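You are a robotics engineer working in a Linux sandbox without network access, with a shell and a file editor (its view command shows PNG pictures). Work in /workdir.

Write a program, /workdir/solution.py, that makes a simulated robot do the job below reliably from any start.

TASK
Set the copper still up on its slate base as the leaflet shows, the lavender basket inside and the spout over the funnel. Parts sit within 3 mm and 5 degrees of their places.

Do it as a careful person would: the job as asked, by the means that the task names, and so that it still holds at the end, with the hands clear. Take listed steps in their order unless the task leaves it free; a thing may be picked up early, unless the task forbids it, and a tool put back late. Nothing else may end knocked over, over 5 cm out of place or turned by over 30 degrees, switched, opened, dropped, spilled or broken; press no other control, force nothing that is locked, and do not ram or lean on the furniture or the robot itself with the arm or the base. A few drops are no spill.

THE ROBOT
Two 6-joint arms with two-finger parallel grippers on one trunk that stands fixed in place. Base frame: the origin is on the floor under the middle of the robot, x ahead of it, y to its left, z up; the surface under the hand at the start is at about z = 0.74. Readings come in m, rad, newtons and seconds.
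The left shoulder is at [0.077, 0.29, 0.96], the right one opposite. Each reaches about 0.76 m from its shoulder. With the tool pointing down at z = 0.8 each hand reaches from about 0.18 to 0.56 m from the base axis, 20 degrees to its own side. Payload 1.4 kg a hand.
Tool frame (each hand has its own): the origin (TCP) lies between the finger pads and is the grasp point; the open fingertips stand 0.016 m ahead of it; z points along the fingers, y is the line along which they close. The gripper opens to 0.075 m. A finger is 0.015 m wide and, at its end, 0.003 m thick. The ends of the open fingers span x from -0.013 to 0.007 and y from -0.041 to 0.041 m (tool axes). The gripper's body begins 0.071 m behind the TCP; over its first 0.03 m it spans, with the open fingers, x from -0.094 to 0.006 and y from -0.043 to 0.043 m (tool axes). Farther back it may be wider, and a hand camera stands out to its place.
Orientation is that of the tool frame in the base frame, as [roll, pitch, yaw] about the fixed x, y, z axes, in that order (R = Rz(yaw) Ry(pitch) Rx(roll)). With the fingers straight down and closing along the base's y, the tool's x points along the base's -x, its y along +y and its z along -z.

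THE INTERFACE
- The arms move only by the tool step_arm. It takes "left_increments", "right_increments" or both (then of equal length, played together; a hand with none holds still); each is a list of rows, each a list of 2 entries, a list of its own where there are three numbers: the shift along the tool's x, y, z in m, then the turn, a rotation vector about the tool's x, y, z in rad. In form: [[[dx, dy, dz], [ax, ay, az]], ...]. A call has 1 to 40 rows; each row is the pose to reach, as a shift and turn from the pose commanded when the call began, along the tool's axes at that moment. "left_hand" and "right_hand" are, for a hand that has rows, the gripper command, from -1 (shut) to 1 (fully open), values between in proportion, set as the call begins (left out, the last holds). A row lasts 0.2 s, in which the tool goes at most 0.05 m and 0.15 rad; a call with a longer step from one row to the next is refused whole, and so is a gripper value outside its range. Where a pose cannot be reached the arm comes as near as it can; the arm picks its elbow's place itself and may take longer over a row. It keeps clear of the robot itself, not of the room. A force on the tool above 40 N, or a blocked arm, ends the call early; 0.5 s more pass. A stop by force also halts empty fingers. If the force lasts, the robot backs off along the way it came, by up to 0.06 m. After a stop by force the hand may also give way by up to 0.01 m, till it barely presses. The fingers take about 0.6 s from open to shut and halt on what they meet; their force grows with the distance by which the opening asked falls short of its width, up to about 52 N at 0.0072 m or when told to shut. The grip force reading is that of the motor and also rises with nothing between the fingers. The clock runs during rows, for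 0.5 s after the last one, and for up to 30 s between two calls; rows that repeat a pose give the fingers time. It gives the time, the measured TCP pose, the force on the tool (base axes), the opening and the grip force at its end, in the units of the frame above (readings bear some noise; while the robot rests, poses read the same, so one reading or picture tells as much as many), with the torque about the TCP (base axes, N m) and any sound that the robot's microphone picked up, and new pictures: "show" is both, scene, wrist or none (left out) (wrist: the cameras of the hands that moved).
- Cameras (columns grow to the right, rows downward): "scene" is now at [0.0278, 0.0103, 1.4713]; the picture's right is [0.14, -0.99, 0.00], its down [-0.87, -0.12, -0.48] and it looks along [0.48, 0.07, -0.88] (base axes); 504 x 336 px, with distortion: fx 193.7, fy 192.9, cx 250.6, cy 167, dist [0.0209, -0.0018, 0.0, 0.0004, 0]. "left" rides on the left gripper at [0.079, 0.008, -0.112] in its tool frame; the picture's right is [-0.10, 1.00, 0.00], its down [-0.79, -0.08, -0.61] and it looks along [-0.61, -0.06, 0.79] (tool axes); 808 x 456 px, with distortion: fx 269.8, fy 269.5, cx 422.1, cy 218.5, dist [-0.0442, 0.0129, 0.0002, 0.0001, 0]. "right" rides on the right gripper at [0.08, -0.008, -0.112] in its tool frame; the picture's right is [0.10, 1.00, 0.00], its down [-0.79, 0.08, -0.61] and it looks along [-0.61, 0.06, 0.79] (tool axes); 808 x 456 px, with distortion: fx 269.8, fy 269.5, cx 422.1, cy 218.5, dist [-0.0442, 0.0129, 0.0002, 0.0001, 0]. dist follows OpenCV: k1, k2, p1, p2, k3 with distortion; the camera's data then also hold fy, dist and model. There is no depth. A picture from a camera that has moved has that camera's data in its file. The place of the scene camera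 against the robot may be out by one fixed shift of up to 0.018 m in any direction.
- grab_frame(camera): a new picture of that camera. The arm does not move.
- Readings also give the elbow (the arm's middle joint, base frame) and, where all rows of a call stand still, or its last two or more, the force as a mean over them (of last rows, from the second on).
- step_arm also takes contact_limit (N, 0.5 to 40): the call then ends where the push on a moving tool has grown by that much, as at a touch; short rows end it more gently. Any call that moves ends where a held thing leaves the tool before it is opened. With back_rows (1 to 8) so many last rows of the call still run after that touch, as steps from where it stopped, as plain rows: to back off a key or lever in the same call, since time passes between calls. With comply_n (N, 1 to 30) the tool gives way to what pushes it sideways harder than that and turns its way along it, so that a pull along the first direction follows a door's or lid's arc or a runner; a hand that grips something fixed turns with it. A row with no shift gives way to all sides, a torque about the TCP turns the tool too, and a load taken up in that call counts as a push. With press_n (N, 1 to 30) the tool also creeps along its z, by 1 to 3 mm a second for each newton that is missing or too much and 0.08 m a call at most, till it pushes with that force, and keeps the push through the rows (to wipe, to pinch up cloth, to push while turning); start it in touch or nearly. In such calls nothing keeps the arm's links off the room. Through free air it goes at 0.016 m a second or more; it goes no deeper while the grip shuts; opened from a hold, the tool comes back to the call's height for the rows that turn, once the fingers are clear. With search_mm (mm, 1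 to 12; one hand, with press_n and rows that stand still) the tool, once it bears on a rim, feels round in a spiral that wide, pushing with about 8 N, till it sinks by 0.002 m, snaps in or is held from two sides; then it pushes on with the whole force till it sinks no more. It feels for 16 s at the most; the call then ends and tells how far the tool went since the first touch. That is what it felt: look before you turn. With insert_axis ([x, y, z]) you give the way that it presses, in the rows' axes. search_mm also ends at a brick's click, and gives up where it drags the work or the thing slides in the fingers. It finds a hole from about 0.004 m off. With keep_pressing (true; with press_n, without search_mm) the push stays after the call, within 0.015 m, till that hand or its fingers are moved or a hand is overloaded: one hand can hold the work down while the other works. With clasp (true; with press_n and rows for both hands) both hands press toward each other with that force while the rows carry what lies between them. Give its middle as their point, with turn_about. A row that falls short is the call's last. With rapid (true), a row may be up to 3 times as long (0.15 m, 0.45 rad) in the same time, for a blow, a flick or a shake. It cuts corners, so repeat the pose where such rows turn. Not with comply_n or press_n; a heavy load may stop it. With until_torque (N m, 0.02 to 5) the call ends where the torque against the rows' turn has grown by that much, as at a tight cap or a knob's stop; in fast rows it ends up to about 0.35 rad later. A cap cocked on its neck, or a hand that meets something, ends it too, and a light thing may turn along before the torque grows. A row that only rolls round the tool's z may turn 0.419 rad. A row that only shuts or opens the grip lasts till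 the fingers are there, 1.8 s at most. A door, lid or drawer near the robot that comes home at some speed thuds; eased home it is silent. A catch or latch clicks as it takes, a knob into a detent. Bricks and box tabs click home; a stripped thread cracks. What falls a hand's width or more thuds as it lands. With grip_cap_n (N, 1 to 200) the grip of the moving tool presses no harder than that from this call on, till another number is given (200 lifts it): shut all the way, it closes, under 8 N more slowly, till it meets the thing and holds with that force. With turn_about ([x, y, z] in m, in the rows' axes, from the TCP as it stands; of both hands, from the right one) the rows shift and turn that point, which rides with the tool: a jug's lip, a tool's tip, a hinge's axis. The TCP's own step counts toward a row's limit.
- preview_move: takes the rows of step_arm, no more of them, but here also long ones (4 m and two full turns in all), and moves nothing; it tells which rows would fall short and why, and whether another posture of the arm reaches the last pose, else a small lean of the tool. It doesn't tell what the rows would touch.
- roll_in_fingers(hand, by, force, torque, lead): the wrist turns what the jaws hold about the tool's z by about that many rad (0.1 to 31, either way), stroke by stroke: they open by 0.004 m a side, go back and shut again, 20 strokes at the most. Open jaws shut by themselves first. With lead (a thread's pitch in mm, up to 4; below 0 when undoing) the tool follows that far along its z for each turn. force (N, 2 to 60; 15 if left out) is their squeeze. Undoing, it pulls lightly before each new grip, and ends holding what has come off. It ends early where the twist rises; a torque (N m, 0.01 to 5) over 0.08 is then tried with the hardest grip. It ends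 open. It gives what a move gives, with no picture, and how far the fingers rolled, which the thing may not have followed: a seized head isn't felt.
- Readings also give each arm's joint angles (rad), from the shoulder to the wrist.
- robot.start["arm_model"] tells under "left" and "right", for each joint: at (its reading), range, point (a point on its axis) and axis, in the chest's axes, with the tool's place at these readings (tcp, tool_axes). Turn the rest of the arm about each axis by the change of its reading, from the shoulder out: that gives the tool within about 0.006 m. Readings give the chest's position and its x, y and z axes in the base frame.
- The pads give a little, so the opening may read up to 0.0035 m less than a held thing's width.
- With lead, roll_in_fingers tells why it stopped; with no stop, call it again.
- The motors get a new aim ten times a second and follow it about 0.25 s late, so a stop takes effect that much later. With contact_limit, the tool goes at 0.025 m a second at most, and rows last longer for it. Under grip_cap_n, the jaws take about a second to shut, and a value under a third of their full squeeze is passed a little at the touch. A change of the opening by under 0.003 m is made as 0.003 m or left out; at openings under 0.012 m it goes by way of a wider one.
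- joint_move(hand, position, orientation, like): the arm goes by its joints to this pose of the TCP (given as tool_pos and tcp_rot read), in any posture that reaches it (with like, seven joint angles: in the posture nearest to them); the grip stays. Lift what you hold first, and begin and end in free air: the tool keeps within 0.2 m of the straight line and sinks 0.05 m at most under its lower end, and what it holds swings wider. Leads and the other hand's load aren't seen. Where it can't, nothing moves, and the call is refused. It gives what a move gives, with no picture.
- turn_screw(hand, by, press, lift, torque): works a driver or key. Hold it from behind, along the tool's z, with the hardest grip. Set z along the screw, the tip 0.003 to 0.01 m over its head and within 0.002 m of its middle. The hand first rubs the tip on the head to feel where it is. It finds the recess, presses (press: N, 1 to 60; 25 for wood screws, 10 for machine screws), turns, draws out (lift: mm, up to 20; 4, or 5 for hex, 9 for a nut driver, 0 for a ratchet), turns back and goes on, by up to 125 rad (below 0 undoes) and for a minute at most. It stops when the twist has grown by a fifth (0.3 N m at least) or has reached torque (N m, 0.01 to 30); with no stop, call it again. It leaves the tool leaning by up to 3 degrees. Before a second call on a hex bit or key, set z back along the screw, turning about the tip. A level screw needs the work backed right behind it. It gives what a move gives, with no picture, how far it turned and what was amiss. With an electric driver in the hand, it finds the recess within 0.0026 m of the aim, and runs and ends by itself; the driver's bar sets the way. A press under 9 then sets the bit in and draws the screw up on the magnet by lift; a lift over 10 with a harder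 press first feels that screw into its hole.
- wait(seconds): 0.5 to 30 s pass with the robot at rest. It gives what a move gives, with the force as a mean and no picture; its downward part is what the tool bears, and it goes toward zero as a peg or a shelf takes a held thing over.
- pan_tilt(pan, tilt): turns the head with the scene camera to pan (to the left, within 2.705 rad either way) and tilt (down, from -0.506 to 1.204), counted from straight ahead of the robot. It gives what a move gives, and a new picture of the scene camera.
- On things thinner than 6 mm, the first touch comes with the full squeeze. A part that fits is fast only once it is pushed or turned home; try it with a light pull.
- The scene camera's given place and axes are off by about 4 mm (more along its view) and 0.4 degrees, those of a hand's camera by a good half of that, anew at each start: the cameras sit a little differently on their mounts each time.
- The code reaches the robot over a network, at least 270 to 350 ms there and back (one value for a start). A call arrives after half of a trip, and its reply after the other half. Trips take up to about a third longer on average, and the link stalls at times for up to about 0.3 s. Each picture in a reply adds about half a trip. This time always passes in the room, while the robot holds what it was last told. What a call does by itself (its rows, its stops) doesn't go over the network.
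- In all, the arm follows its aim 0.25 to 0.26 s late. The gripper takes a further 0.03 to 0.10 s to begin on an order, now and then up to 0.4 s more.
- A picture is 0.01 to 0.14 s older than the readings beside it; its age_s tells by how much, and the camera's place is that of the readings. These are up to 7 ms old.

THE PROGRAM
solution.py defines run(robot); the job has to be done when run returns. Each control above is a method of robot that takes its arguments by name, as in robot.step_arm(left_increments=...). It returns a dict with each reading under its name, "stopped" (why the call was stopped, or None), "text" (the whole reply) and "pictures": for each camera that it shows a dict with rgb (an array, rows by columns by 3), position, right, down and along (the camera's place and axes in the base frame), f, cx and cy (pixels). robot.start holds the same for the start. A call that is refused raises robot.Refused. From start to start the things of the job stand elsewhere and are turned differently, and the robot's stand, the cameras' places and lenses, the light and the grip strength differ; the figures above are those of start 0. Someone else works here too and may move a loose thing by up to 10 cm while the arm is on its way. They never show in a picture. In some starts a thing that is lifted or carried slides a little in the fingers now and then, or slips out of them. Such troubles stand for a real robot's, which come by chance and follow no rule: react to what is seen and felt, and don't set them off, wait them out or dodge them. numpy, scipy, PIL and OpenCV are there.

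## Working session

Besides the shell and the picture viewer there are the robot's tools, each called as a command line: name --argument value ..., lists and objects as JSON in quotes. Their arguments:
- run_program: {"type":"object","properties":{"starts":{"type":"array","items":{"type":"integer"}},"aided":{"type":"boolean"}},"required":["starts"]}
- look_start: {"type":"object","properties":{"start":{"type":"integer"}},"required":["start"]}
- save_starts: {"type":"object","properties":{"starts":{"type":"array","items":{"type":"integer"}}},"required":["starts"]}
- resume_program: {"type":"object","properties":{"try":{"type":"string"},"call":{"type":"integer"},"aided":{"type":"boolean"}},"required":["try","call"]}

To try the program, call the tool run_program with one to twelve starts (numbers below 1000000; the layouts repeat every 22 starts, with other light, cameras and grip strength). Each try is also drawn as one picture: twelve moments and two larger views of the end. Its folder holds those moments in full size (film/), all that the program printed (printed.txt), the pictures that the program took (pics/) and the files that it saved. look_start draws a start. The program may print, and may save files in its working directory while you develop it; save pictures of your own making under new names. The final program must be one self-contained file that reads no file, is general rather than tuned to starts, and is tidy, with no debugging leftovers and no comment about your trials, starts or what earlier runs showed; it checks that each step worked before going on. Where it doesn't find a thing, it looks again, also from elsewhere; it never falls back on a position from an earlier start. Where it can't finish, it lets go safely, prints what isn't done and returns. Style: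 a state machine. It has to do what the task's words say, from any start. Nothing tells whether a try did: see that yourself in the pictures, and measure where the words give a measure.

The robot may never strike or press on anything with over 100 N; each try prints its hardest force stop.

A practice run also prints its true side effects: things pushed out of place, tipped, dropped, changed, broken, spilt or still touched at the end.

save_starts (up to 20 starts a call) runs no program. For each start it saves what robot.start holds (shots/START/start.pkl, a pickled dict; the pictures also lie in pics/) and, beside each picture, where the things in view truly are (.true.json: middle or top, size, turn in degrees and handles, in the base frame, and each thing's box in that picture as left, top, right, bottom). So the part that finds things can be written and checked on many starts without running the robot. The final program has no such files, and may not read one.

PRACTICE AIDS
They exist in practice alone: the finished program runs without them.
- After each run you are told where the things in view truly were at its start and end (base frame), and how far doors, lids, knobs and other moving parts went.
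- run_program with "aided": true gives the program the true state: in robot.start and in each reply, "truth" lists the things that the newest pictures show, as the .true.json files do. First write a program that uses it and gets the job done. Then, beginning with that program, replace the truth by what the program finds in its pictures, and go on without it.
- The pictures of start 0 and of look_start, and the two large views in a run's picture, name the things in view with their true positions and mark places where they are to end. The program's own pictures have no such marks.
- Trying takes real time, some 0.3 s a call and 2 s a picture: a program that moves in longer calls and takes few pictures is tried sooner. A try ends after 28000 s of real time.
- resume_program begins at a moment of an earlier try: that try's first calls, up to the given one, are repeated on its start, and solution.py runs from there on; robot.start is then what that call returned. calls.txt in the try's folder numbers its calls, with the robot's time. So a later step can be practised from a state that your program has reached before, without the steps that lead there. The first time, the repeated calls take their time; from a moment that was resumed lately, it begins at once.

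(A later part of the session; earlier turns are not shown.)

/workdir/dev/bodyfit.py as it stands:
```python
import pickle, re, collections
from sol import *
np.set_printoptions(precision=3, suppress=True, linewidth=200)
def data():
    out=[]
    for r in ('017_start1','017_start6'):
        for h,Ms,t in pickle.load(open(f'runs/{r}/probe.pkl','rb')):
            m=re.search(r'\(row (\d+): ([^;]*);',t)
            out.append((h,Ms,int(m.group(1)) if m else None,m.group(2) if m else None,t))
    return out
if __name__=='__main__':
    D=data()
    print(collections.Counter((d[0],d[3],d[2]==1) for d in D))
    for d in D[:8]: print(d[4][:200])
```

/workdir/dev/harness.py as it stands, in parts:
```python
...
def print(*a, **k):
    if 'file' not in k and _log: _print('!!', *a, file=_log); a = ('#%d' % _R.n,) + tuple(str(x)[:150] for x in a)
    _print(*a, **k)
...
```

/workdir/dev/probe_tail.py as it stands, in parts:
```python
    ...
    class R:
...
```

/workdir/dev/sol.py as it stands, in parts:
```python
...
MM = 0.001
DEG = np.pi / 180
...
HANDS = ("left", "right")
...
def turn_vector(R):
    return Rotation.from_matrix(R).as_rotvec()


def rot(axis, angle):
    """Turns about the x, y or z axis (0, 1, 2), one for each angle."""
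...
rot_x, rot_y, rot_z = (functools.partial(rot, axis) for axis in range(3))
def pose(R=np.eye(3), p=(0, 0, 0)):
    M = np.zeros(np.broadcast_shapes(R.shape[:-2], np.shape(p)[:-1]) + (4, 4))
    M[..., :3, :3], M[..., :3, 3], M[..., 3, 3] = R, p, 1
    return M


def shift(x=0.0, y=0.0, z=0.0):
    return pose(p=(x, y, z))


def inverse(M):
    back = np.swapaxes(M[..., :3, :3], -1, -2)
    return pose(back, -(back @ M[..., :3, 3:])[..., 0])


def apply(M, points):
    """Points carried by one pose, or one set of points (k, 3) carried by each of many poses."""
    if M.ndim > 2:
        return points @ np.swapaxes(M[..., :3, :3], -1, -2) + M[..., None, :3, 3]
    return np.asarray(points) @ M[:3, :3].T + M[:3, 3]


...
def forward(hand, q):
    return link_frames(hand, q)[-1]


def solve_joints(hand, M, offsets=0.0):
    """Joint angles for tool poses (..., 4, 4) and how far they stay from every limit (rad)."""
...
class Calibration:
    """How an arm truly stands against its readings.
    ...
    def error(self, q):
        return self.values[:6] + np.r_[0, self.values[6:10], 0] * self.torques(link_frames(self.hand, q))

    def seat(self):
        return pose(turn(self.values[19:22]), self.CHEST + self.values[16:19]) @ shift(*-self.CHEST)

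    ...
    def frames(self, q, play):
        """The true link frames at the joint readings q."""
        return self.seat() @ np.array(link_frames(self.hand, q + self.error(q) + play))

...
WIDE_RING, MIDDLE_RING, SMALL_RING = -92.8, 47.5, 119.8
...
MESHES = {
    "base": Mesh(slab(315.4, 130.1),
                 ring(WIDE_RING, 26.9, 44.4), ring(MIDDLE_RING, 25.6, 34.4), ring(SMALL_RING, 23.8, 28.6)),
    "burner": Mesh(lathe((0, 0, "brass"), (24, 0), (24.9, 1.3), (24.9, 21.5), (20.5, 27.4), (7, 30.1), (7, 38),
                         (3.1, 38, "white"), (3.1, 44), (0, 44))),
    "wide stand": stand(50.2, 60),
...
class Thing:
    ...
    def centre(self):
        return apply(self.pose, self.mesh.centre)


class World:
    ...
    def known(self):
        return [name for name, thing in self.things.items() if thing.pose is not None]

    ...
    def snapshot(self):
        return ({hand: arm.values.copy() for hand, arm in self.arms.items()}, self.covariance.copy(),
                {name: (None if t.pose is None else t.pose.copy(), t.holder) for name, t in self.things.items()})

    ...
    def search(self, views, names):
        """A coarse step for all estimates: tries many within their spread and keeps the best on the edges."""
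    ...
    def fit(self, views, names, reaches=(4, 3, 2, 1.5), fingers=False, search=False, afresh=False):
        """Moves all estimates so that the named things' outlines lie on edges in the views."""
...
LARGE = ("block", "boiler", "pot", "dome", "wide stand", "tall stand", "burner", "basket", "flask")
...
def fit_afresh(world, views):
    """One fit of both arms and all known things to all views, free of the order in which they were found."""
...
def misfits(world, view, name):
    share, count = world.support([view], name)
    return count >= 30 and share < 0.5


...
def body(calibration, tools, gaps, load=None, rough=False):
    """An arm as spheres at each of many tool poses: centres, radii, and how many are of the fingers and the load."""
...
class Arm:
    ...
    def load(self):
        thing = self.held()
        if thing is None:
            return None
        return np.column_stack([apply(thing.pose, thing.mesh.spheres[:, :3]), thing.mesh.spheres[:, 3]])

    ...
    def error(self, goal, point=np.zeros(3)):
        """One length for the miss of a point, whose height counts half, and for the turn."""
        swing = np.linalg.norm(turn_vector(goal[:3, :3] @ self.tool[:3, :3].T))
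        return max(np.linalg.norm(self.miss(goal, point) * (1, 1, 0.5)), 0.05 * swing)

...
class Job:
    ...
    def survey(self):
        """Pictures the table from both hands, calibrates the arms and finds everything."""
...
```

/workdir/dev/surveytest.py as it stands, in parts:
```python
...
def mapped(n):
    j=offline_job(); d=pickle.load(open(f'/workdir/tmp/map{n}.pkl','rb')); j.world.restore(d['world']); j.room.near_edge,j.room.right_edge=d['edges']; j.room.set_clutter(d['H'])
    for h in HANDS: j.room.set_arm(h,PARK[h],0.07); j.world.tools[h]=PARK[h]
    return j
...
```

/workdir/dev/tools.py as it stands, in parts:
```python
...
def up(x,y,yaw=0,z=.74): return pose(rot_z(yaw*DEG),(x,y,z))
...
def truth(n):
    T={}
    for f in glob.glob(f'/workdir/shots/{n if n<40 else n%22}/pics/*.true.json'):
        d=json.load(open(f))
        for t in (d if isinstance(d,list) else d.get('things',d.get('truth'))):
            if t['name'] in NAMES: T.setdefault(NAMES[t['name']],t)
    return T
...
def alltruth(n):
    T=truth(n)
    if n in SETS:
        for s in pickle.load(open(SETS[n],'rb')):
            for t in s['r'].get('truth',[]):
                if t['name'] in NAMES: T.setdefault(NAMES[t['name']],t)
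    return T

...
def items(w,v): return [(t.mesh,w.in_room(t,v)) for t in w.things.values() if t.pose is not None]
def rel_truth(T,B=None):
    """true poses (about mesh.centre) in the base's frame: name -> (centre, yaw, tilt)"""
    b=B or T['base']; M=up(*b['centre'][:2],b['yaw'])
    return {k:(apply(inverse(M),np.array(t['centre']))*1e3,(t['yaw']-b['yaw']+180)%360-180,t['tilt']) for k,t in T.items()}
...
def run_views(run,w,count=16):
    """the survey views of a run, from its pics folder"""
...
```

```bash
cd /workdir && cat > tmp/b4.py <<'E'
from sol import *
import pickle,glob,sys
np.set_printoptions(precision=1,suppress=True,linewidth=200)
for run in sys.argv[1:]:
    O=[pickle.load(open(g,'rb')) for g in sorted(glob.glob(f'runs/{run}/obs*'))]
    b=next(o['truth']['base'] for o in O if 'base' in o['truth']); B=pose(rot_z(b['yaw']*DEG),(*b['centre'][:2],.74)); print(run)
    for h in HANDS:
      for o in [o for o in O if o['hand']==h][:45:3]:
        c=Calibration(h); c.values=o['after'][0][h]; T=B@inverse(o['after'][2]['base'][0])@c.frames(o['q'],o['play'])[-1]; R=forward(h,o['q'])
        print(h[0],'q',np.round(o['q']/DEG),'p',(R[:3,3]*100).round(),'err',(T-R)[:3,3]*1e3,'rot(tool)',turn_vector(R[:3,:3].T@T[:3,:3])/DEG,'play',o['play']/DEG*10,'d',c.values[:6]/DEG)
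E
./py tmp/b4.py 013_start1 013_start11 | sed 's/  */ /g'
```

```text
013_start1
l q [-33. 4. 129. 52. -10. 84.] p [30. 23. 87.] err [-0.8 -7.6 2.5] rot(tool) [-3.8 -0.3 -0.5] play [ 1.4 0.2 0.7 0.6 0.4 -0.3] d [-2.3 0.1 -0.7 -3.1 -0. 0.2]
l q [-57. 59. 41. 82. -9. 96.] p [38. -8. 88.] err [ -6.2 -11.6 0.6] rot(tool) [-3.2 0.5 -0.3] play [ 0.5 0.6 0.2 -0.1 0.6 -0.4] d [-2.1 -0. -0.4 -3.3 0. 0.3]
l q [-52. 48. 71. 65. 1. 101.] p [37. -3. 83.] err [ -3.5 -11.2 2.3] rot(tool) [-3.4 0.9 0.3] play [ 0.5 -0. -0.1 0.1 0.4 -0.2] d [-2.1 -0. -0.3 -3.3 -0.1 0.3]
l q [ 3. 42. 80. 32. 1. 1.] p [56. 33. 84.] err [1. 1.3 7.1] rot(tool) [-0.1 -3.4 0.3] play [-0.3 0.2 -0. -0.6 -0.4 0.1] d [-2.1 -0. -0.3 -3.4 -0. 0.2]
l q [-11. 3. 125. 25. 1. 1.] p [39. 23. 89.] err [-0.1 -1.2 8.3] rot(tool) [-0.2 -3.6 0.3] play [ 0.3 -0. 0.4 0.2 -0.3 0.5] d [-2.1 -0.1 -0.3 -3.4 -0. 0.3]
l q [-48. 25. 71. 58. 0. 0.] p [ 36. -3. 100.] err [-4.9 -9. 6.6] rot(tool) [-0.2 -3.4 0.3] play [ 0.4 0.2 0.2 -0.1 0.4 -0.1] d [-2. -0. -0.3 -3.4 -0. 0.3]
l q [-46. 38. 54. 61. 9. 14.] p [39. -7. 98.] err [-4. -7.9 6.4] rot(tool) [-1.1 -3.2 0.8] play [ 0.5 0. -0. -0.3 0. -0.3] d [-2. -0. -0.3 -3.4 0. 0.4]
l q [-79. -22. 157. 25. -50. -73.] p [19. 13. 87.] err [-12.2 -12.3 7. ] rot(tool) [ 2.3 -0.9 -2.4] play [ 0.2 -0.2 -0.3 -0.4 -0.6 -0.3] d [-1.9 0. -0.2 -3.5 0. 0.5]
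l q [-23. -13. 148. 16. 22. 5.] p [27. 15. 87.] err [-1.8 -3.6 8. ] rot(tool) [-0.5 -3.4 1.9] play [-0.5 0.1 0.6 0.1 1.1 -0. ] d [-1.9 -0. -0.2 -3.4 0.1 0.4]
l q [-64. -13. 154. 8. -34. -43.] p [23. 10. 85.] err [-8.8 -9.9 7.9] rot(tool) [ 2.1 -2.1 -1.3] play [-0.3 0.1 0.3 0.6 0.4 0.7] d [-2. -0. -0.2 -3.4 0.1 0.4]
l q [-38. -12. 137. 32. 6. 29.] p [27. 14. 89.] err [-3.1 -7.5 7.9] rot(tool) [-1.9 -3.2 0.9] play [ 0.1 -0.4 0.3 0.9 1. -0.2] d [-2.1 -0. -0.2 -3.4 0.1 0.4]
l q [ -2. 26. 114. 17. 35. 69.] p [47. 23. 83.] err [-0.2 1.3 8.1] rot(tool) [-2.8 -1. 2.3] play [ 0.1 0.2 -0.1 -0.2 0.2 -0.7] d [-2.1 -0. -0.2 -3.4 0.1 0.3]
l q [-47. -34. 122. 70. -8. -45.] p [ 18. 17. 101.] err [-6.3 -8. 8.4] rot(tool) [ 2.9 -2.7 -0.3] play [ 0.3 -0.3 -0.3 -0. 1.5 -1.2] d [-2.1 -0.1 -0.2 -3.2 0.1 0.2]
l q [-48. -12. 146. 21. -19. -60.] p [25. 12. 86.] err [-5.7 -9. 8.7] rot(tool) [ 3.2 -1.8 -0.8] play [ 0.2 -0.2 0.2 0.1 1.1 -0.5] d [-2. -0.1 -0.2 -3.3 0.1 0.3]Traceback (most recent call last):
  File "/workdir/tmp/b4.py", line 9, in <module>
    c=Calibration(h); c.values=o['after'][0][h]; T=B@inverse(o['after'][2]['base'][0])@c.frames(o['q'],o['play'])[-1]; R=forward(h,o['q'])
                                                     ~~~~~~~^^^^^^^^^^^^^^^^^^^^^^^^^^
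  File "/workdir/dev/sol.py", line 60, in inverse
    back = np.swapaxes(M[..., :3, :3], -1, -2)
                       ~^^^^^^^^^^^^^
TypeError: 'NoneType' object is not subscriptable
```

```bash
cd /workdir && sed -i "s/if o\['hand'\]==h\]/if o['hand']==h and o['after'][2]['base'][0] is not None]/; s/,'d',c.values\[:6\]\/DEG//" tmp/b4.py; ./py tmp/b4.py 013_start1 013_start11 | sed 's/  */ /g' | tail -n +16
```

```text
l q [ 51. 19. 108. 46. 51. 71.] p [36. 50. 90.] err [-6.4 11.5 4.7] rot(tool) [-2.1 -1.1 3.4] play [-0.6 -0.3 -0.5 0.5 2. -0. ]
r q [ 6. 12. 114. 51. 3. -57.] p [ 36. -32. 88.] err [-1.9 -1.8 -2.3] rot(tool) [-4.4 -0.6 0.7] play [-1. -0. 0.1 0.2 0.2 0. ]
r q [ 66. 58. 37. 81. 3. -37.] p [28. 12. 89.] err [ 10.4 -17.1 -7.6] rot(tool) [-4.4 1.8 0.7] play [-0.5 0.3 0.1 -0.5 0.4 -0.1]
r q [ 51. 5. 143. 29. 2. -44.] p [ 22. -16. 81.] err [ 1.4 -12.2 -3.3] rot(tool) [-4.1 0.9 0.8] play [-1.3 0.1 0.7 0.3 0.9 0.4]
r q [ 58. 11. 133. -10. -9. -21.] p [27. 5. 86.] err [ 6.1 -15.2 -14. ] rot(tool) [-3.1 3.2 0.3] play [ 1.4 0.3 0.6 0.5 -0.8 -1.2]
r q [ 64. -20. 138. 14. 10. 35.] p [21. -0. 96.] err [ 4.7 -12.8 -14.5] rot(tool) [ 1. 4.4 -0.9] play [ 0.5 -0.2 0.2 -0.3 -0.4 0.2]
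r q [ 26. -20. 152. 2. -10. -9.] p [ 31. -15. 89.] err [-1.3 -6.3 -9.9] rot(tool) [-2.4 3. 0.5] play [ 0.3 -0.1 0.2 -0.1 -1.3 -0.6]
r q [ 58. 11. 157. -53. -8. -24.] p [26. 3. 86.] err [ 9.3 -12. -18.4] rot(tool) [-2.9 3.2 0.1] play [-1.6 0.1 0.3 -0.2 -0.8 0.3]
r q [ 54. -2. 139. 32. 44. 95.] p [ 28. -13. 87.] err [ 1.6 -13.8 -10.2] rot(tool) [ 3.8 2.2 -2.3] play [ 0.1 0.2 0. -0.1 1. -0.7]
r q [ 72. 26. 100. 30. -4. -103.] p [24. 14. 88.] err [ 11.3 -17.4 -15.5] rot(tool) [-3.6 -2.7 0.8] play [-0.7 0.1 0. -0.1 0.5 0.4]
r q [-13. 13. 108. 46. -34. -48.] p [ 41. -32. 91.] err [-0.8 1. 1.4] rot(tool) [-3.2 -1. 2.2] play [ 0.5 0.3 0.3 0.6 -0.5 -0.6]
r q [54. 70. 36. 53. 55. 69.] p [49. 10. 84.] err [ 9.6 -18. -16.1] rot(tool) [ 2.1 3.2 -3.2] play [ 0.1 0.1 -0. -1.1 0.6 0.1]
r q [ 3. 30. 96. 22. -2. -12.] p [ 54. -28. 87.] err [-2.5 -8.2 -6.4] rot(tool) [-2.6 2.8 1. ] play [-2. -0.1 -0.1 -0.1 1.3 1. ]
r q [ 68. 21. 115. 39. 47. 87.] p [28. -1. 86.] err [ 6. -17.5 -10.9] rot(tool) [ 3.5 2.6 -2.6] play [ 0.6 -0. 0. -0.1 0.1 -0.5]
r q [ 9. 24. 73. 80. 6. -98.] p [ 46. -30. 100.] err [-3.1 -4.6 -4.5] rot(tool) [-2.9 -3.1 0.8] play [-1.1 -0.4 -0.4 0.3 0.8 0.7]
r q [ 3. 23. 100. 41. 15. 108.] p [ 50. -28. 89.] err [-3. -3.6 -6.2] rot(tool) [ 4.2 1.5 -0.1] play [-0.4 0.2 0.2 -0.1 -0.1 0.6]
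013_start11
l q [-12. 62. 37. 78. -1. 2.] p [53. 20. 86.] err [-3.3 5.2 -1.5] rot(tool) [0.9 4.2 0.5] play [ 1.2 0.6 1.2 1.7 -0.3 -1.1]
l q [ -7. 56. 44. 76. -1. -53.] p [53. 20. 88.] err [-4.2 2. -1.8] rot(tool) [-2.8 3.1 0.8] play [-1.1 0.1 0.3 0.7 -0.1 -0.1]
l q [ -4. 23. 96. 57. -1. -50.] p [41. 24. 90.] err [-2. 1.8 -0.5] rot(tool) [-2.4 3. 0.7] play [-0.2 0.5 0.1 -0.9 -0.4 0.1]
l q [ 0. 17. 119. 40. -1. -61.] p [37. 27. 84.] err [-1.2 0.7 -0.2] rot(tool) [-2.8 2.6 0.4] play [ 0.9 -0. 0. -0.2 -0.1 -1.1]
l q [ 19. 44. 55. 78. -1. -101.] p [53. 42. 93.] err [-0.1 -6.2 -2.9] rot(tool) [-4.1 0.6 0.8] play [-0.3 -0.3 -0.3 0.4 0.5 0.2]
l q [ -5. 13. 84. 78. -1. -94.] p [ 41. 23. 100.] err [-2.5 2.3 -2. ] rot(tool) [-3.8 0.5 0.6] play [ 0.5 -0.1 -0.2 -0.2 -1. -0. ]
l q [ 28. 30. 102. 16. -25. -27.] p [44. 57. 85.] err [ 3.7 -7.9 -10.6] rot(tool) [-0.3 4.2 2.1] play [0. 0. 0. 0. 0. 0.]
l q [34. 58. 36. 80. -0. 5.] p [45. 57. 90.] err [ 2.7 -8.9 -2.1] rot(tool) [1.9 3.8 0.8] play [-0. -0. -0.1 -0.2 0. -0. ]
l q [31. 60. 37. 80. -2. 15.] p [45. 56. 88.] err [ 2.7 -9.8 -2.1] rot(tool) [2.6 3.5 1. ] play [-1.3 0.6 0.6 0.5 0.8 0.3]
l q [ 37. 53. 59. 71. -2. -40.] p [42. 54. 84.] err [ 4.4 -10.1 0.8] rot(tool) [-1.2 4. 1. ] play [-0.2 -0.2 -0. 0.3 0.1 0.1]
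l q [-18. 12. 97. 68. -1. 101.] p [41. 24. 96.] err [-1.4 5.7 -3.5] rot(tool) [ 3.4 -1.4 0.8] play [ 0.8 0.3 -0.1 -0.3 -1.1 0.3]
l q [-19. -7. 139. 37. 5. 39.] p [27. 24. 86.] err [-1.2 7.7 -3. ] rot(tool) [3. 2.4 0.4] play [ 1.3 0.5 0.7 -0.2 0.3 -0.3]
l q [-51. 8. 117. 51. -0. 98.] p [29. 8. 89.] err [ 3. 15.2 -4.3] rot(tool) [ 4. -0.9 0.7] play [ 1. -0. 0.1 0.5 0.1 -0.4]
l q [-45. 37. 63. 76. -1. 89.] p [40. 1. 95.] err [ 1.3 12.7 -4.2] rot(tool) [ 4.1 -0.4 0.9] play [-0.1 0.1 -0.2 -0.6 -0.1 -0.1]
l q [-38. 25. 98. 43. 3. 21.] p [37. 7. 87.] err [ 0.2 12.1 -3.4] rot(tool) [2.1 3.6 0.7] play [-0.7 0.3 0.3 -0.6 0.8 -0.5]
r q [19. 25. 95. 54. -1. 35.] p [ 39. -16. 88.] err [-0.6 -9.4 -1. ] rot(tool) [ 3.9 3.3 -2. ] play [-0.7 -0.4 -0.1 0.4 0.3 -0.2]
r q [43. 59. 37. 78. -1. 30.] p [40. 5. 89.] err [ 5.1 -19. -6. ] rot(tool) [ 4.2 4.2 -2.1] play [-0.2 0.7 0.9 -0.2 -0.5 -0.4]
r q [ 2. 62. 36. 76. -9. 71.] p [ 57. -22. 88.] err [-5. -2.5 -3. ] rot(tool) [ 5. 1.1 -1.5] play [-0.4 -0.2 -0.4 -1.2 -0.1 0.6]
r q [ 14. 51. 52. 80. -3. -54.] p [ 49. -22. 89.] err [ 0.7 -8.2 2.1] rot(tool) [-3.1 3.5 -1.6] play [-1.8 -0.1 -0.5 -1.5 1.7 0.4]
r q [ -9. 60. 48. 80. -26. 64.] p [ 52. -26. 87.] err [-1.5 2.2 2. ] rot(tool) [ 3.9 1.3 -0.1] play [ 0.8 -0.2 -0.2 -0.1 -0.7 0.6]
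r q [ 56. 26. 102. 36. 0. 9.] p [27. 3. 85.] err [ 11.2 -22.1 -7.3] rot(tool) [ 2.6 5.7 -2.5] play [-2. 0.1 0.6 1.3 0.8 -1.2]
r q [ 36. 58. 62. 35. 4. -71.] p [56. -1. 81.] err [ 5.4 -13.3 -10.5] rot(tool) [-5.3 2.8 -3.2] play [ 1.2 -0.8 -0.4 0.9 -1. -0.4]
r q [ 32. 22. 121. 25. -3. -16.] p [ 33. -13. 80.] err [ 3.8 -15.9 -2.5] rot(tool) [-0.3 5.8 -2.1] play [-0.9 0.1 0.7 1.2 0.9 -0.1]
r q [ 52. 14. 120. 47. 13. -65.] p [ 29. -13. 86.] err [ 11.5 -17.8 0.1] rot(tool) [-4.5 3.7 -3.3] play [-2.9 0.3 0.6 1.1 1.4 -0.3]
r q [ 68. 7. 116. -29. 22. 8.] p [ 30. 16. 108.] err [ 17.8 -7.2 -33.5] rot(tool) [ 1.4 6. -5.9] play [ 0.3 0.2 0.2 -0.3 -0.2 2. ]
```

```bash
cd /workdir && cat dev/surveytest.py; sed -n 1,200p dev/tools.py | head -120; ls tmp | head -80
```

```text
from tools import *
def offline_job():
    j=Job.__new__(Job); j.world=World(); j.things=j.world.things; j.room=Room(j.world); j.planner=Planner(j.world,j.room); j.arms={}; j.missing={}; return j
def test(key):
    j=offline_job(); w=j.world
    if key.isdigit(): n=int(key); V=survey(n,w); T=alltruth(n)
    else: n=int(key.split('start')[1]); V=run_views(key,w); T=truth(n)
    t0=time.time(); ok=locate_base(w,V); t1=time.time(); j.map_table(V); t2=time.time()
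    R=rel_truth(T); B=inverse(w.things['base'].pose); s=''
    for k,t in w.things.items():
        if t.pose is None: s+=' MISSING %s'%k
        elif k in R:
            e=(apply(B,t.centre())*1e3-R[k][0])
            if np.linalg.norm(e)>5: s+=' %s %s'%(k,e.round())
    print(key,ok,'%.0f+%.0fs'%(t1-t0,t2-t1),s,flush=True)
    pickle.dump(dict(world=w.snapshot(),edges=(j.room.near_edge,j.room.right_edge),H=j.room.heights,plays=[v.play for v in V]),open(f'/workdir/tmp/map{n}.pkl','wb'))
def mapped(n):
    j=offline_job(); d=pickle.load(open(f'/workdir/tmp/map{n}.pkl','rb')); j.world.restore(d['world']); j.room.near_edge,j.room.right_edge=d['edges']; j.room.set_clutter(d['H'])
    for h in HANDS: j.room.set_arm(h,PARK[h],0.07); j.world.tools[h]=PARK[h]
    return j
if __name__=='__main__':
    for k in sys.argv[1:]: test(k)
import sys; sys.path.insert(0,'/workdir/dev')
from sol import *
import pickle, json, time, glob, os
np.set_printoptions(precision=2,suppress=True,linewidth=190)
def virt(view,tgt,half=0.06,n=400):
    z=np.array(tgt)-view.eye; d=np.linalg.norm(z); z/=d; x=unit(np.cross(z,Z)); y=np.cross(z,x)
    f=n/2/half*d; R=np.c_[x,y,z]
    u,w=np.meshgrid(np.arange(n)-n/2+.5,np.arange(n)-n/2+.5)
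    uv=view.project(view.eye+np.stack([u/f,w/f,np.ones_like(u)],-1)@R.T)[0].astype(np.float32)
    im=cv2.remap(view.rgb,uv,None,cv2.INTER_CUBIC)
    def proj(P):
        Q=(P-view.eye)@R; return Q[:,:2]/Q[:,2:]*f+n/2-.5
    return im,proj
def crop(view,items,tgt,half=.06,n=400,gam=.75,dots=True,spacing=2.):
    im,proj=virt(view,tgt,half,n); im=np.ascontiguousarray(((im/255.)**gam*255).astype(np.uint8))
    for k,(mesh,M) in enumerate(items if dots else []):
        o=Outline(view,mesh,M,[b for j,b in enumerate(items) if j!=k],spacing,masked=False)
        for (a,b),s in zip(proj(o.points),o.rim):
            if abs(a)<5000 and abs(b)<5000: cv2.circle(im,(int(a*16),int(b*16)),13,(0,255,0) if s else (0,160,255),-1,cv2.LINE_AA,4)
    return im
def overlay(view,world,k=1,gam=.8):
    im=cv2.resize(((view.rgb/255.)**gam*255).astype(np.uint8),None,fx=k,fy=k,interpolation=cv2.INTER_CUBIC)
    os_=[world.outline(view,n) for n,t in world.things.items() if t.pose is not None and (t.holder is None or t.holder==view.hand or t.holder in world.tools)]+finger_outlines(view)
    for o in os_:
        for (a,b),s in zip((o.uv+.5)*k-.5,o.rim): cv2.circle(im,(int(a*16),int(b*16)),11,(0,255,0) if s else (0,160,255),-1,cv2.LINE_AA,4)
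    return im
def sheet(ims,cols,path='/workdir/tmp/a.png'):
    ims=list(ims); h=max(i.shape[0] for i in ims); w=max(i.shape[1] for i in ims)
    ims=[np.pad(i,((0,h-i.shape[0]),(0,w-i.shape[1]),(0,0))) for i in ims]; ims+=[np.zeros_like(ims[0])]*(-len(ims)%cols)
    cv2.imwrite(path,np.vstack([np.hstack(ims[i:i+cols]) for i in range(0,len(ims),cols)])[...,::-1])
def up(x,y,yaw=0,z=.74): return pose(rot_z(yaw*DEG),(x,y,z))
def cal(w,sd=False):
    for h,a in w.arms.items():
        v=a.values; s=np.sqrt(np.diag(w.covariance)[w.arm_slot[h]]); k=np.r_[[1/DEG]*10,[1000]*3,[1/DEG]*3,[1000]*3,[1/DEG]*3]
        print(h[0],*[(v*k)[a:b] for a,b in((0,6),(6,10),(10,13),(13,16),(16,19),(19,22))])
        if sd: print('   sd',s*k)
NAMES={'slate still base':'base','spirit burner':'burner','wide iron stand':'wide stand','copper boiler':'boiler','lavender basket':'basket','onion dome':'dome','small glass flask':'flask','enamel funnel':'funnel','tall iron stand':'tall stand','cooling pot':'pot','swan neck pipe':'pipe','thermometer':'thermometer','drilled oak block':'block','leaflet':'leaflet','label feeder':'feeder'}
SETS={int(p.split('start')[1].split('/')[0]):p for p in glob.glob('/workdir/runs/00[78]_start*/survey.pkl')}
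def truth(n):
    T={}
    for f in glob.glob(f'/workdir/shots/{n if n<40 else n%22}/pics/*.true.json'):
        d=json.load(open(f))
        for t in (d if isinstance(d,list) else d.get('things',d.get('truth'))):
            if t['name'] in NAMES: T.setdefault(NAMES[t['name']],t)
    return T
def true_pose(name,t):
    c=np.array(t['centre']); yaw=t['yaw']
    if 'stand' in name: yaw+=45
    if name=='pot': c=c-0.017*rot_z(yaw*DEG)[:,0]
    return up(c[0],c[1],yaw)
def survey(n,w):
    S=pickle.load(open(SETS[n],'rb'))
    return [View(w.arms[s['h']],s['r']['pictures'][s['h']],solve_joints(s['h'],tool_pose(s['r'],s['h']))[0],s['r'][s['h']+'_finger_gap']) for s in S]
def fitted(n,path='/workdir/tmp/fits.pkl'):
    w=World(); V=survey(n,w); snap,play=pickle.load(open(path,'rb'))[n]; w.restore(snap)
    for v,p in zip(V,play): v.play[:]=p; v.update()
    return w,V
def bestviews(V,p,k=3):
    p=np.array(p,float); ok=[v for v in V if v.sees(p+np.array([[0,0,0],[.03,0,0],[-.03,0,0],[0,.03,0],[0,-.03,0]]))[1].all()]
    return sorted(ok,key=lambda v:np.linalg.norm(v.eye-p))[:k]

def found(n):
    w=World(); V=survey(n,w); snap,plays=pickle.load(open(f'/workdir/tmp/found{n}.pkl','rb')); w.restore(snap,V,plays); return w,V
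def alltruth(n):
    T=truth(n)
    if n in SETS:
        for s in pickle.load(open(SETS[n],'rb')):
            for t in s['r'].get('truth',[]):
                if t['name'] in NAMES: T.setdefault(NAMES[t['name']],t)
    return T

def camera_pose(picture):
    u, _, v = np.linalg.svd(np.column_stack([picture["right"], picture["down"], picture["along"]]))
    return pose(u @ v, picture["position"])
def obs(run,n,when='after'):
    """world and view of a logged observation"""
    run=run_dir(run)
    o=pickle.load(open(f'{run}/obs{n:04d}.pkl','rb')); w=World(); w.restore(o[when]); w.tools=dict(o['tools']); h=o['hand']
    pic=dict(o['pic'],rgb=cv2.imdecode(o['pic']['rgb'],1))
    v=View(w.arms[h],pic,o['q'] if 'q' in o else solve_joints(h,camera_pose(pic)@inverse(MOUNT[h]))[0],o['gap'])
    if when=='after': v.play[:]=o['play']; v.update()
    w.tools[h]=v.tool; v.o=o
    return w,v
def items(w,v): return [(t.mesh,w.in_room(t,v)) for t in w.things.values() if t.pose is not None]
def rel_truth(T,B=None):
    """true poses (about mesh.centre) in the base's frame: name -> (centre, yaw, tilt)"""
    b=B or T['base']; M=up(*b['centre'][:2],b['yaw'])
    return {k:(apply(inverse(M),np.array(t['centre']))*1e3,(t['yaw']-b['yaw']+180)%360-180,t['tilt']) for k,t in T.items()}
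def history(run,names,lo=0,hi=9999,flip=None):
    run=run_dir(run); B=None
    for f in sorted(glob.glob(run+'/obs*.pkl')):
        n=int(f[-8:-4]); o=pickle.load(open(f,'rb')); B=o['truth'].get('base',B)
        if not lo<=n<=hi or B is None: continue
        T=rel_truth(o['truth'],B); w=World(); w.restore(o['after']); P=o['after'][2]; h=o['hand']
        w.tools=dict(o['tools']); t=P[o['name']] if o['name'] in P else (None,None)
        w.arms[h].payload=((6,MASS[o['name']],apply(t[0],MESHES[o['name']].mass_centre)),) if t[1]==h else ()
        w.tools[h]=w.arms[h].frames(o['q'],o['play'])[-1]; s=''
        for k in names or [o['name']]:
            if k in T and P[k][0] is not None:
                M=inverse(P['base'][0])@w.in_room(w.things[k]); c=apply(M,MESHES[k].centre)*1e3
                yaw=heading(M[:3,0])/DEG-(45 if 'stand' in k else 0); per=90 if 'stand' in k else 360
                s+=' | %s%s true %s yaw %.0f tilt %d err %s'%(k[:5],'*' if P[k][1] else '',T[k][0].round(1),T[k][1],T[k][2],(c-T[k][0]).round(1))+('' if k in ROUND else ' %.1f'%((yaw-T[k][1]+per/2)%per-per/2))
        if s: print(n,h[0],s)
def run_dir(run): return glob.glob(f'/workdir/runs/{run}*')[0] if not os.path.isdir(f'/workdir/runs/{run}') else f'/workdir/runs/{run}'
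def run_views(run,w,count=16):
    """the survey views of a run, from its pics folder"""
    V=[]
    for f in sorted(glob.glob(run_dir(run)+'/pics/*.png')):
        h=f[:-4].split('_')[-1]
        if h in HANDS and not os.path.basename(f).startswith('000'):
            pic=json.load(open(f[:-4]+'.json')); pic['rgb']=cv2.imread(f)[...,::-1].copy()
            V.append(View(w.arms[h],pic,solve_joints(h,camera_pose(pic)@inverse(MOUNT[h]))[0],0.0749))
            if len(V)==count: break
    return V

def scatter(x,y,c=None,title='',size=(400,400),lim=None):
    import cv2, numpy as np
    im=np.full((size[1],size[0],3),255,np.uint8); x,y=np.asarray(x,float),np.asarray(y,float)
    (x0,x1),(y0,y1)=lim or ((x.min(),x.max()),(y.min(),y.max()))
    U=lambda a:(35+(a-x0)/(x1-x0+1e-12)*(size[0]-45)); V=lambda a:(size[1]-20-(a-y0)/(y1-y0+1e-12)*(size[1]-35))
V3.pkl
V3b.pkl
a.png
b.png
b1.py
b2.py
b3.py
b4.py
boot.py
boot2.py
c10.py
c11.py
c12.py
c3.py
c4.py
c5.py
c6.py
c7.py
c8.py
c9.py
cal3.pkl
cams3.pkl
cfg.json
e.py
exp1.py
f1.txt
f2.txt
find.py
fits.pkl
fits2.pkl
found0.pkl
found11.pkl
found13.pkl
found15.pkl
found17.pkl
found19.pkl
found2.pkl
found21.pkl
found31.pkl
found4.pkl
found6.pkl
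found8.pkl
k.py
lag1.py
lag2.py
lay.py
lay2.py
m.py
map0.pkl
map1.pkl
map11.pkl
map13.pkl
map15.pkl
map17.pkl
map19.pkl
map2.pkl
map21.pkl
map3.pkl
map31.pkl
map4.pkl
map6.pkl
map8.pkl
o1.txt
o2.txt
plan1.py
plan2.py
plan3.py
plan4.py
plan5.py
plat.py
plat2.py
room0.pkl
room11.pkl
room13.pkl
room15.pkl
room17.pkl
room19.pkl
room2.pkl
room21.pkl
room31.pkl
```

```bash
cd /workdir && cat > tmp/b5.py <<'E'
from surveytest import *
import sol
keys={0:'0',1:'013_start1',2:'2',3:'013_start3',4:'4',6:'6',8:'8',11:'013_start11',13:'13',15:'15',17:'17',19:'19',21:'21',31:'31'}
out={}
for n,key in list(keys.items())[int(sys.argv[1])::2]:
    res={}
    for loose in (0,1):
        sol.Calibration.SPREAD[16:19]=15e-3 if loose else 1.5e-3
        j=mapped(n); w=j.world
        V=survey(n,w) if key.isdigit() else run_views(key,w); T=alltruth(n) if key.isdigit() else truth(n)
        V=[v for v in V if not misfits(w,v,'base')]
        w.fit(V,w.known(),(3,2)) 
        for _ in range(3): fit_afresh(w,V)
        P=np.array([v.play for v in V]); R=rel_truth(T); B=inverse(w.things['base'].pose)
        e=np.array([apply(B,t.centre())*1e3-R[k][0] for k,t in w.things.items() if k in R and k in LARGE and t.pose is not None])[:,:2]
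        print(n,loose,len(V),'chi2 play',((P/Calibration.PLAY)**2).mean(0),'truth rms %.1f'%np.sqrt((e**2).sum(1).mean()),*[(w.arms[h].values[16:19]*1e3).round(1) for h in HANDS],flush=True)
        res[loose]=dict(snap=w.snapshot(),T=T)
    out[n]=res
pickle.dump(out,open(f'tmp/loose{sys.argv[1]}.pkl','wb'))
E
(./py tmp/b5.py 0 > tmp/o1.txt & ./py tmp/b5.py 1 > tmp/o2.txt; wait); cat tmp/o1.txt tmp/o2.txt
```

```text
0 0 13 chi2 play [1.72 0.2  0.27 0.27 0.87 0.29] truth rms 2.9 [-0.4 -1.1 -0.4] [ 0.4  1.1 -0.3]
0 1 13 chi2 play [1.75 0.18 0.28 0.22 0.82 0.28] truth rms 2.9 [-4.4 -1.3 -0.3] [4.4 1.3 0.1]
2 0 16 chi2 play [1.24 0.34 0.51 0.45 0.3  0.32] truth rms 2.2 [ 0.5 -2.3 -1.3] [-0.5  2.3  0.8]
2 1 16 chi2 play [1.34 0.32 0.45 0.39 0.32 0.3 ] truth rms 2.1 [ 5.8 -2.6 -1.5] [-5.8  2.6  1.2]
4 0 16 chi2 play [1.56 0.09 0.13 0.25 0.65 0.14] truth rms 2.4 [-0.4  1.2 -1.5] [ 0.4 -1.2 -5.1]
4 1 16 chi2 play [1.49 0.09 0.15 0.26 0.63 0.15] truth rms 2.5 [-4.1  1.2 -1.1] [ 4.1 -1.2 -5.6]
8 0 16 chi2 play [1.33 0.14 0.18 0.31 0.35 0.21] truth rms 1.2 [ 0.1  4.6 -1.8] [-0.1 -4.6 -0.6]
8 1 16 chi2 play [1.23 0.15 0.17 0.3  0.32 0.22] truth rms 1.2 [ 1.   5.  -2.2] [-1.  -5.  -0.5]
13 0 16 chi2 play [1.5  0.13 0.11 0.4  0.64 0.25] truth rms 1.3 [ 0.   0.8 -2.3] [-0.  -0.8 -3.8]
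13 1 16 chi2 play [1.49 0.13 0.11 0.43 0.64 0.26] truth rms 1.3 [ 0.4  0.9 -2.3] [-0.5 -0.9 -4.2]
17 0 15 chi2 play [1.5  0.37 0.24 0.36 0.24 0.38] truth rms 1.5 [-0.   1.2 -3.8] [ 0.  -1.2 -6. ]
17 1 15 chi2 play [1.41 0.34 0.21 0.38 0.25 0.37] truth rms 1.5 [-0.3  1.4 -4. ] [ 0.3 -1.4 -6.7]
21 0 11 chi2 play [1.22 0.34 0.35 0.42 0.69 0.35] truth rms 1.7 [-0.5  1.8 -0.6] [ 0.5 -1.8 -3.1]
21 1 11 chi2 play [1.16 0.37 0.3  0.5  0.68 0.32] truth rms 1.7 [-5.7  1.9  0.3] [ 5.7 -1.9 -3.6]
1 0 14 chi2 play [1.69 0.65 0.48 0.61 0.94 0.52] truth rms 2.0 [-1.3  1.9  0.9] [ 1.3 -1.9 -5.5]
1 1 14 chi2 play [1.66 0.54 0.4  0.61 0.95 0.4 ] truth rms 1.9 [-15.2   1.7   2.3] [15.2 -1.7 -6.4]
3 0 16 chi2 play [0.77 0.08 0.15 0.38 0.12 0.18] truth rms 2.4 [0.1 2.3 0. ] [-0.1 -2.3 -0.3]
3 1 16 chi2 play [0.74 0.09 0.16 0.41 0.1  0.18] truth rms 2.4 [1.1 2.4 0.2] [-1.1 -2.4 -0.3]
6 0 15 chi2 play [0.78 0.25 0.27 0.18 0.34 0.32] truth rms 1.3 [0.4 3.5 0.6] [-0.4 -3.5 -0.6]
6 1 15 chi2 play [0.71 0.22 0.31 0.19 0.3  0.32] truth rms 1.3 [4.5 3.8 1.1] [-4.5 -3.8 -1. ]
11 0 12 chi2 play [1.73 0.42 0.35 0.33 0.45 0.15] truth rms 1.5 [-0.3  0.9 -3.4] [ 0.3 -0.9 -5.9]
11 1 12 chi2 play [1.7  0.39 0.33 0.37 0.5  0.14] truth rms 1.5 [-2.9  1.  -3.5] [ 2.9 -1.  -6.7]
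15 0 16 chi2 play [1.06 0.15 0.28 0.45 0.22 0.44] truth rms 1.3 [-0.4 -0.6 -2. ] [ 0.4  0.6 -5.7]
15 1 16 chi2 play [1.04 0.14 0.26 0.44 0.22 0.45] truth rms 1.3 [-4.  -0.6 -1.5] [ 4.   0.6 -6.4]
19 0 16 chi2 play [1.49 0.25 0.16 0.32 0.59 0.07] truth rms 2.4 [-0.3  1.5 -0.6] [ 0.3 -1.5 -3.4]
19 1 16 chi2 play [1.41 0.23 0.17 0.36 0.56 0.07] truth rms 2.4 [-3.9  1.6 -0.2] [ 3.9 -1.6 -3.8]
31 0 16 chi2 play [1.83 0.19 0.16 0.26 0.63 0.17] truth rms 1.1 [-0.4  1.2 -0. ] [ 0.4 -1.2 -4.2]
31 1 16 chi2 play [1.74 0.18 0.18 0.31 0.63 0.17] truth rms 1.1 [-4.6  1.3  0.7] [ 4.6 -1.3 -4.8]
```

```bash
cd /workdir && cat >> tmp/b3.py <<'E'
    for k in (.2,.24,.28,.32):
        print('K',k,solve_joints(h,shift(k*c.values[3])@inverse(c.seat())@T)[0][:,3])
    ref=np.array([0,.25,1.6,np.pi-1.85,0,0]); W=forward(h,ref)[:3,3]-forward(h,ref+c.error(ref))[:3,3]; print('K W',W*1e3,solve_joints(h,shift(*W)@inverse(c.seat())@T)[0][:,3])
    f=lambda p: solve_joints(h,shift(p[0]*np.cos(.25),-side*p[0]*np.sin(.25),p[1])@TT)[0][:,3]-p[2]
    r=least_squares(f,[0,0,1.5]); print('K free limit',r.x*1e3,r.fun)
E
./py tmp/b3.py | grep ^K
```

```text
K 0.2 [1.652 1.671 1.571 1.588 1.602 1.597 1.614 1.608 1.611 1.617 1.608]
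K 0.24 [1.647 1.666 1.568 1.585 1.599 1.594 1.626 1.629 1.631 1.619 1.61 ]
K 0.28 [1.642 1.661 1.565 1.582 1.596 1.591 1.639 1.651 1.654 1.622 1.612]
K 0.32 [1.637 1.656 1.562 1.579 1.593 1.589 1.654 1.677 1.681 1.625 1.615]
K W [22.155  5.219 -2.558] [1.643 1.662 1.563 1.58  1.594 1.59  1.611 1.616 1.619 1.603 1.599]
K free limit [  20.58    -0.685 1611.901] [ 0.037  0.056 -0.044 -0.027 -0.013 -0.017  0.004  0.003  0.005  0.002 -0.006]
K 0.2 [1.676 1.703 1.595 1.59 ]
K 0.24 [1.673 1.699 1.603 1.591]
K 0.28 [1.669 1.695 1.611 1.593]
K 0.32 [1.665 1.691 1.62  1.595]
K W [15.854  4.098 -0.554] [1.675 1.701 1.594 1.588]
K free limit [  15.694   -7.595 1558.006] [-0.004  0.005 -0.002  0.001]
```

```bash
cd /workdir && cat > tmp/b2.py <<'E'
from bodyfit import *
from tools import scatter
import sys
from scipy.optimize import least_squares
np.set_printoptions(precision=3, suppress=True, linewidth=200)
for mode in ('read','phys'):
  C=[];Ms=[]
  for run in ('1','6'):
    V=pickle.load(open(f'runs/013_start{run}/end.pkl','rb'))['world'][0]
    for h in HANDS:
        M=[]
        for hh,P,t in pickle.load(open(f'runs/017_start{run}/probe.pkl','rb')):
            m=re.search(r'\(row (\d+): ([^;]*);',t)
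            if hh==h and m and 'body' in m.group(2) and int(m.group(1))>1: k=int(m.group(1)); M.append(pose(P[k-1][:3,:3],(P[k-1][:3,3]+P[k-2][:3,3])/2))
        M=np.array(M)
        if mode=='phys':
            d=V[h][:6]; ref=np.array([0,.25,1.6,np.pi-1.85,0,0]); W=forward(h,ref)[:3,3]-forward(h,ref+d)[:3,3]
            M=shift(*W)@forward(h,solve_joints(h,M)[0]+d)
        cal=Calibration(h); cal.values[:]=0
        c,r,n=body(cal,M,np.full(len(M),.075),rough=True); C.append(c*(1,1 if h=='left' else -1,1)); Ms.append(M)
  C=np.vstack(C); Ms=np.vstack(Ms)
  def sd(p,C):
    a,b,c,zt,rs,rm=p[:6]
    o=np.stack([C[...,0]-a,C[...,2]-b,np.abs(C[...,1])-c],-1)
    box=np.linalg.norm(np.maximum(o,0),axis=-1)+np.minimum(o.max(-1),0)
    sh=np.hypot(np.hypot(C[...,0]-.06,np.abs(C[...,1])-.3),np.maximum(C[...,2]-zt,0))-rs
    sh[:,-13:]=1
    mast=np.hypot(C[...,0],C[...,1])-rm
    return np.stack([box,sh,mast],-1)-r[:,None]
  f=lambda p: sd(p,C).min((1,2))
  s=least_squares(f,[.157,.85,.42,.97,.05,.03],loss='soft_l1',f_scale=.005); print(mode,s.x,np.percentile(s.fun*1e3,[0,1,5,25,50,75,95,99,100]))
  d=sd(s.x,C); k,o=np.unravel_index(d.reshape(len(d),-1).argmin(1),d.shape[1:])
  for oo in range(3):
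   for kk in np.unique(k[o==oo]):
    m=(k==kk)&(o==oo)
    if m.sum()>40 or (oo and m.sum()>5): print(oo,kk,(apply(inverse(Ms[0]),C[0,kk]*(1,1,1))*1e3).round(),round(r[kk]*1e3),m.sum(),np.percentile(s.fun[m]*1e3,[0,10,50,90,100]).round())
E
./py tmp/b2.py
```

```text
read [ 0.164  0.859  0.431  0.972  0.053 -0.017] [-55.046 -23.278 -16.434  -3.905  -0.564   4.537  13.878  19.77   65.377]
0 0 [-4. 39. 13.] 3 91 [-9. -2. -0.  4. 27.]
0 2 [ 6. 39.  9.] 3 149 [-47.  -6.  -2.   2.  11.]
0 8 [ 5. 41. -7.] 5 104 [-6. -4. -0.  7. 13.]
0 13 [-29.  48. -46.] 12 116 [-6. -1.  6. 12. 21.]
0 14 [ -4. -39.  13.] 3 99 [-13.  -3.  -0.   3.  24.]
0 16 [  6. -39.   9.] 3 163 [-23.  -7.  -2.   2.  15.]
0 22 [  5. -41.  -7.] 5 88 [-6. -4.  0.  8. 16.]
0 27 [-29. -48. -46.] 12 89 [-4. -1.  6. 13. 19.]
0 28 [-82. -32. -75.] 18 46 [ 1.  6. 12. 17. 19.]
0 34 [-82.  32. -75.] 18 54 [-9.  3. 10. 15. 17.]
0 64 [  83.    0. -120.] 30 195 [-55. -20. -13.  -2.  10.]
1 13 [-29.  48. -46.] 12 12 [ 1.  3. 12. 18. 25.]
1 27 [-29. -48. -46.] 12 11 [ 2.  5. 12. 19. 21.]
1 64 [  83.    0. -120.] 30 145 [-31. -18.  -4.   7.  28.]
phys [ 0.161  0.859  0.44   0.977  0.051 -0.008] [-61.183 -34.413 -21.83   -7.373  -0.759   7.475  20.818  29.714  59.705]
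0 0 [-4. 39. 13.] 3 81 [-11.  -6.   2.  16.  28.]
0 2 [ 6. 39.  9.] 3 164 [-54. -17.  -3.  14.  33.]
0 8 [ 5. 41. -7.] 5 97 [-19. -11.  -1.  14.  30.]
0 13 [-29.  48. -46.] 12 104 [-15.  -4.   5.  25.  38.]
0 14 [ -4. -39.  13.] 3 105 [-15.  -6.  -1.  10.  27.]
0 16 [  6. -39.   9.] 3 151 [-33. -16.  -2.  14.  28.]
0 22 [  5. -41.  -7.] 5 82 [-18. -11.  -0.  14.  26.]
0 27 [-29. -48. -46.] 12 91 [-14.  -8.   4.  13.  20.]
0 28 [-82. -32. -75.] 18 42 [-18.  -3.  10.  16.  19.]
0 34 [-82.  32. -75.] 18 56 [-20.  -2.  15.  31.  40.]
0 64 [  83.   -0. -120.] 30 200 [-61. -27. -12.   9.  27.]
1 8 [ 5. 41. -7.] 5 7 [ 8.  9. 18. 21. 22.]
1 13 [-29.  48. -46.] 12 10 [-5. -5. 10. 20. 20.]
1 27 [-29. -48. -46.] 12 13 [ 3.  4. 10. 17. 18.]
1 53 [ -2. -32. -92.] 18 6 [ 3.  3.  6. 11. 13.]
1 64 [  83.   -0. -120.] 30 151 [-36. -21.  -6.  11.  30.]
```

```bash
cd /workdir && ./py - <<'E'
from tools import *
for n in range(22):
    T=alltruth(n); T2=truth(n+22) if n+22<40 else {}
    for k,v in T2.items(): T.setdefault(k,v)
    b=T['base']; M=up(*b['centre'][:2],b['yaw'])
    print(n,[(k[:5],t['centre'][:2],t['yaw'],t['tilt']) for k,t in T.items() if t['centre'][0]<.262 and k in MESHES], 'seats x',[round(apply(M,(r*MM,0,0))[0],2) for r in (WIDE_RING,SMALL_RING)], 'unseen',[k for k in MESHES if k not in T])
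E
cat > tmp/b6.py <<'E'
from bodyfit import *
from scipy.optimize import least_squares
np.set_printoptions(precision=1, suppress=True, linewidth=200)
Ms=[];S=[]
for h,P,k,why,t in data():
    if why and 'body' in why and k>1: Ms.append(pose(P[k-1][:3,:3],(P[k-1][:3,3]+P[k-2][:3,3])/2))
Ms=np.array(Ms)
def sph(p):
    a=p[5:].reshape(-1,4); return np.vstack([a,a*(1,-1,1,1)])*MM
def sd(p):
    s=sph(p); C=apply(Ms,s[:,:3]); a,b,c,zt,rs=p[:5]*MM
    o=np.stack([C[...,0]-a,C[...,2]-b,np.abs(C[...,1])-c],-1)
    box=np.linalg.norm(np.maximum(o,0),axis=-1)+np.minimum(o.max(-1),0)
    sh=np.hypot(np.hypot(C[...,0]-.06,np.abs(C[...,1])-.3),np.maximum(C[...,2]-zt,0))-rs
    return (np.minimum(box,sh)-s[:,3]).min(1)
p0=np.r_[160,855,425,970,50,np.ravel([(0,38,10,10),(-8,42,-15,18),(-25,42,-45,28),(-75,30,-80,35),(-8,30,-80,30),(83,12,-120,18),(45,0,-115,25),(-44,0,-150,45)])].astype(float)
def f(p): d=sd(p)*1e3; return np.r_[np.where(d>0,2*d,d),(p-p0)*.3]
s=least_squares(f,p0,loss='soft_l1',f_scale=3); print(s.x[:5]); print(s.x[5:].reshape(-1,4).round()); print(np.percentile(sd(s.x)*1e3,[0,1,5,25,50,75,95,99,99.5,100]))
d=sd(s.x); print(Ms[d>.008][:,:3,3]*100)
E
./py tmp/b6.py
```

```text
0 [] seats x [np.float64(0.54), np.float64(0.33)] unseen []
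1 [('funne', [0.238, -0.253], 169.0, 0)] seats x [np.float64(0.39), np.float64(0.29)] unseen []
2 [] seats x [np.float64(0.55), np.float64(0.34)] unseen []
3 [('burne', [0.226, 0.191], -162.0, 0), ('funne', [0.235, 0.109], 126.0, 0), ('tall ', [0.211, -0.245], -75.0, 0)] seats x [np.float64(0.37), np.float64(0.37)] unseen []
4 [] seats x [np.float64(0.38), np.float64(0.59)] unseen []
5 [] seats x [np.float64(0.39), np.float64(0.38)] unseen []
6 [] seats x [np.float64(0.46), np.float64(0.46)] unseen []
7 [('tall ', [0.245, -0.281], -175.0, 0)] seats x [np.float64(0.32), np.float64(0.28)] unseen []
8 [('funne', [0.259, -0.226], -49.0, 57)] seats x [np.float64(0.4), np.float64(0.4)] unseen []
9 [] seats x [np.float64(0.46), np.float64(0.46)] unseen []
10 [('baske', [0.237, 0.235], 16.0, 0), ('funne', [0.239, -0.032], -169.0, 0), ('tall ', [0.224, -0.241], -96.0, 0), ('therm', [0.193, 0.099], 119.0, 96)] seats x [np.float64(0.36), np.float64(0.36)] unseen []
11 [] seats x [np.float64(0.4), np.float64(0.4)] unseen []
12 [] seats x [np.float64(0.41), np.float64(0.4)] unseen []
13 [] seats x [np.float64(0.46), np.float64(0.46)] unseen []
14 [('wide ', [0.217, 0.413], -7.0, 0), ('funne', [0.215, 0.151], -122.0, 0), ('tall ', [0.236, -0.231], 108.0, 0)] seats x [np.float64(0.25), np.float64(0.46)] unseen []
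15 [('funne', [0.236, -0.087], -91.0, 0), ('therm', [0.212, -0.024], -79.0, 96)] seats x [np.float64(0.35), np.float64(0.36)] unseen []
16 [('funne', [0.215, 0.004], -152.0, 0)] seats x [np.float64(0.32), np.float64(0.33)] unseen []
17 [('therm', [0.236, 0.06], -55.0, 96)] seats x [np.float64(0.41), np.float64(0.42)] unseen []
18 [('burne', [0.234, 0.218], -96.0, 0), ('funne', [0.178, -0.155], 91.0, 0), ('tall ', [0.238, -0.325], -13.0, 0), ('therm', [0.189, -0.231], 1.0, 96)] seats x [np.float64(0.31), np.float64(0.48)] unseen []
19 [] seats x [np.float64(0.45), np.float64(0.45)] unseen []
20 [('funne', [0.209, 0.079], -12.0, 0), ('tall ', [0.241, -0.278], -90.0, 0), ('therm', [0.208, 0.004], -168.0, 96)] seats x [np.float64(0.34), np.float64(0.34)] unseen []
21 [] seats x [np.float64(0.51), np.float64(0.51)] unseen []
[156.4 855.  426.2 975.1  57. ]
[[   1.   37.    9.   13.]
 [ -10.   31.  -19.   28.]
 [ -20.   30.  -43.   40.]
 [ -79.   45.  -63.   27.]
 [  -4.   49.  -58.   22.]
 [  90.    6. -120.   17.]
 [  47.    2. -110.    9.]
 [ -57.    0. -165.   41.]]
[-44.7 -18.   -9.2  -3.   -1.1   0.5   3.8  16.3  56.5 138.7]
[[  7.5 -12.9  96.5]
 [  8.1  -9.7  89. ]
 [ 14.8  35.8  94.1]
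 [  9.4 -11.1  93.2]
 [ 13.4  25.4  96.8]
 [ 21.1 -18.5  82.2]
 [ 16.7   9.1  94.1]
 [ 21.   31.2  97.5]
 [ 15.9  -9.7 100.4]
 [ 15.3 -34.9  90.9]
 [  8.2   1.8 101.5]
 [ 12.9 -12.1 104. ]
 [ 17.4 -16.3  95.9]
 [ 13.1  15.7  95.5]
 [ 15.1 -43.3  93.5]
 [  6.2   4.4 102.4]
 [ 16.4  -3.7 101. ]
 [ 21.  -22.   78.6]
 [ 10.1  -1.   94.2]
 [ 11.1  -8.1  90.9]
 [  9.7   3.   97.7]
 [  7.4  -7.4  89.9]
 [ 17.7  41.8 102.7]
 [ 12.7   1.5 100. ]
 [ 13.7  10.3  95.3]
 [ 20.6 -42.1  79.5]
 [ 17.2 -42.7  94.5]
 [ 12.  -10.7  96.7]
 [ 10.   -7.1  94.5]
 [ 14.9  -9.1  88.9]
 [ 12.3   4.5  90.3]]
```

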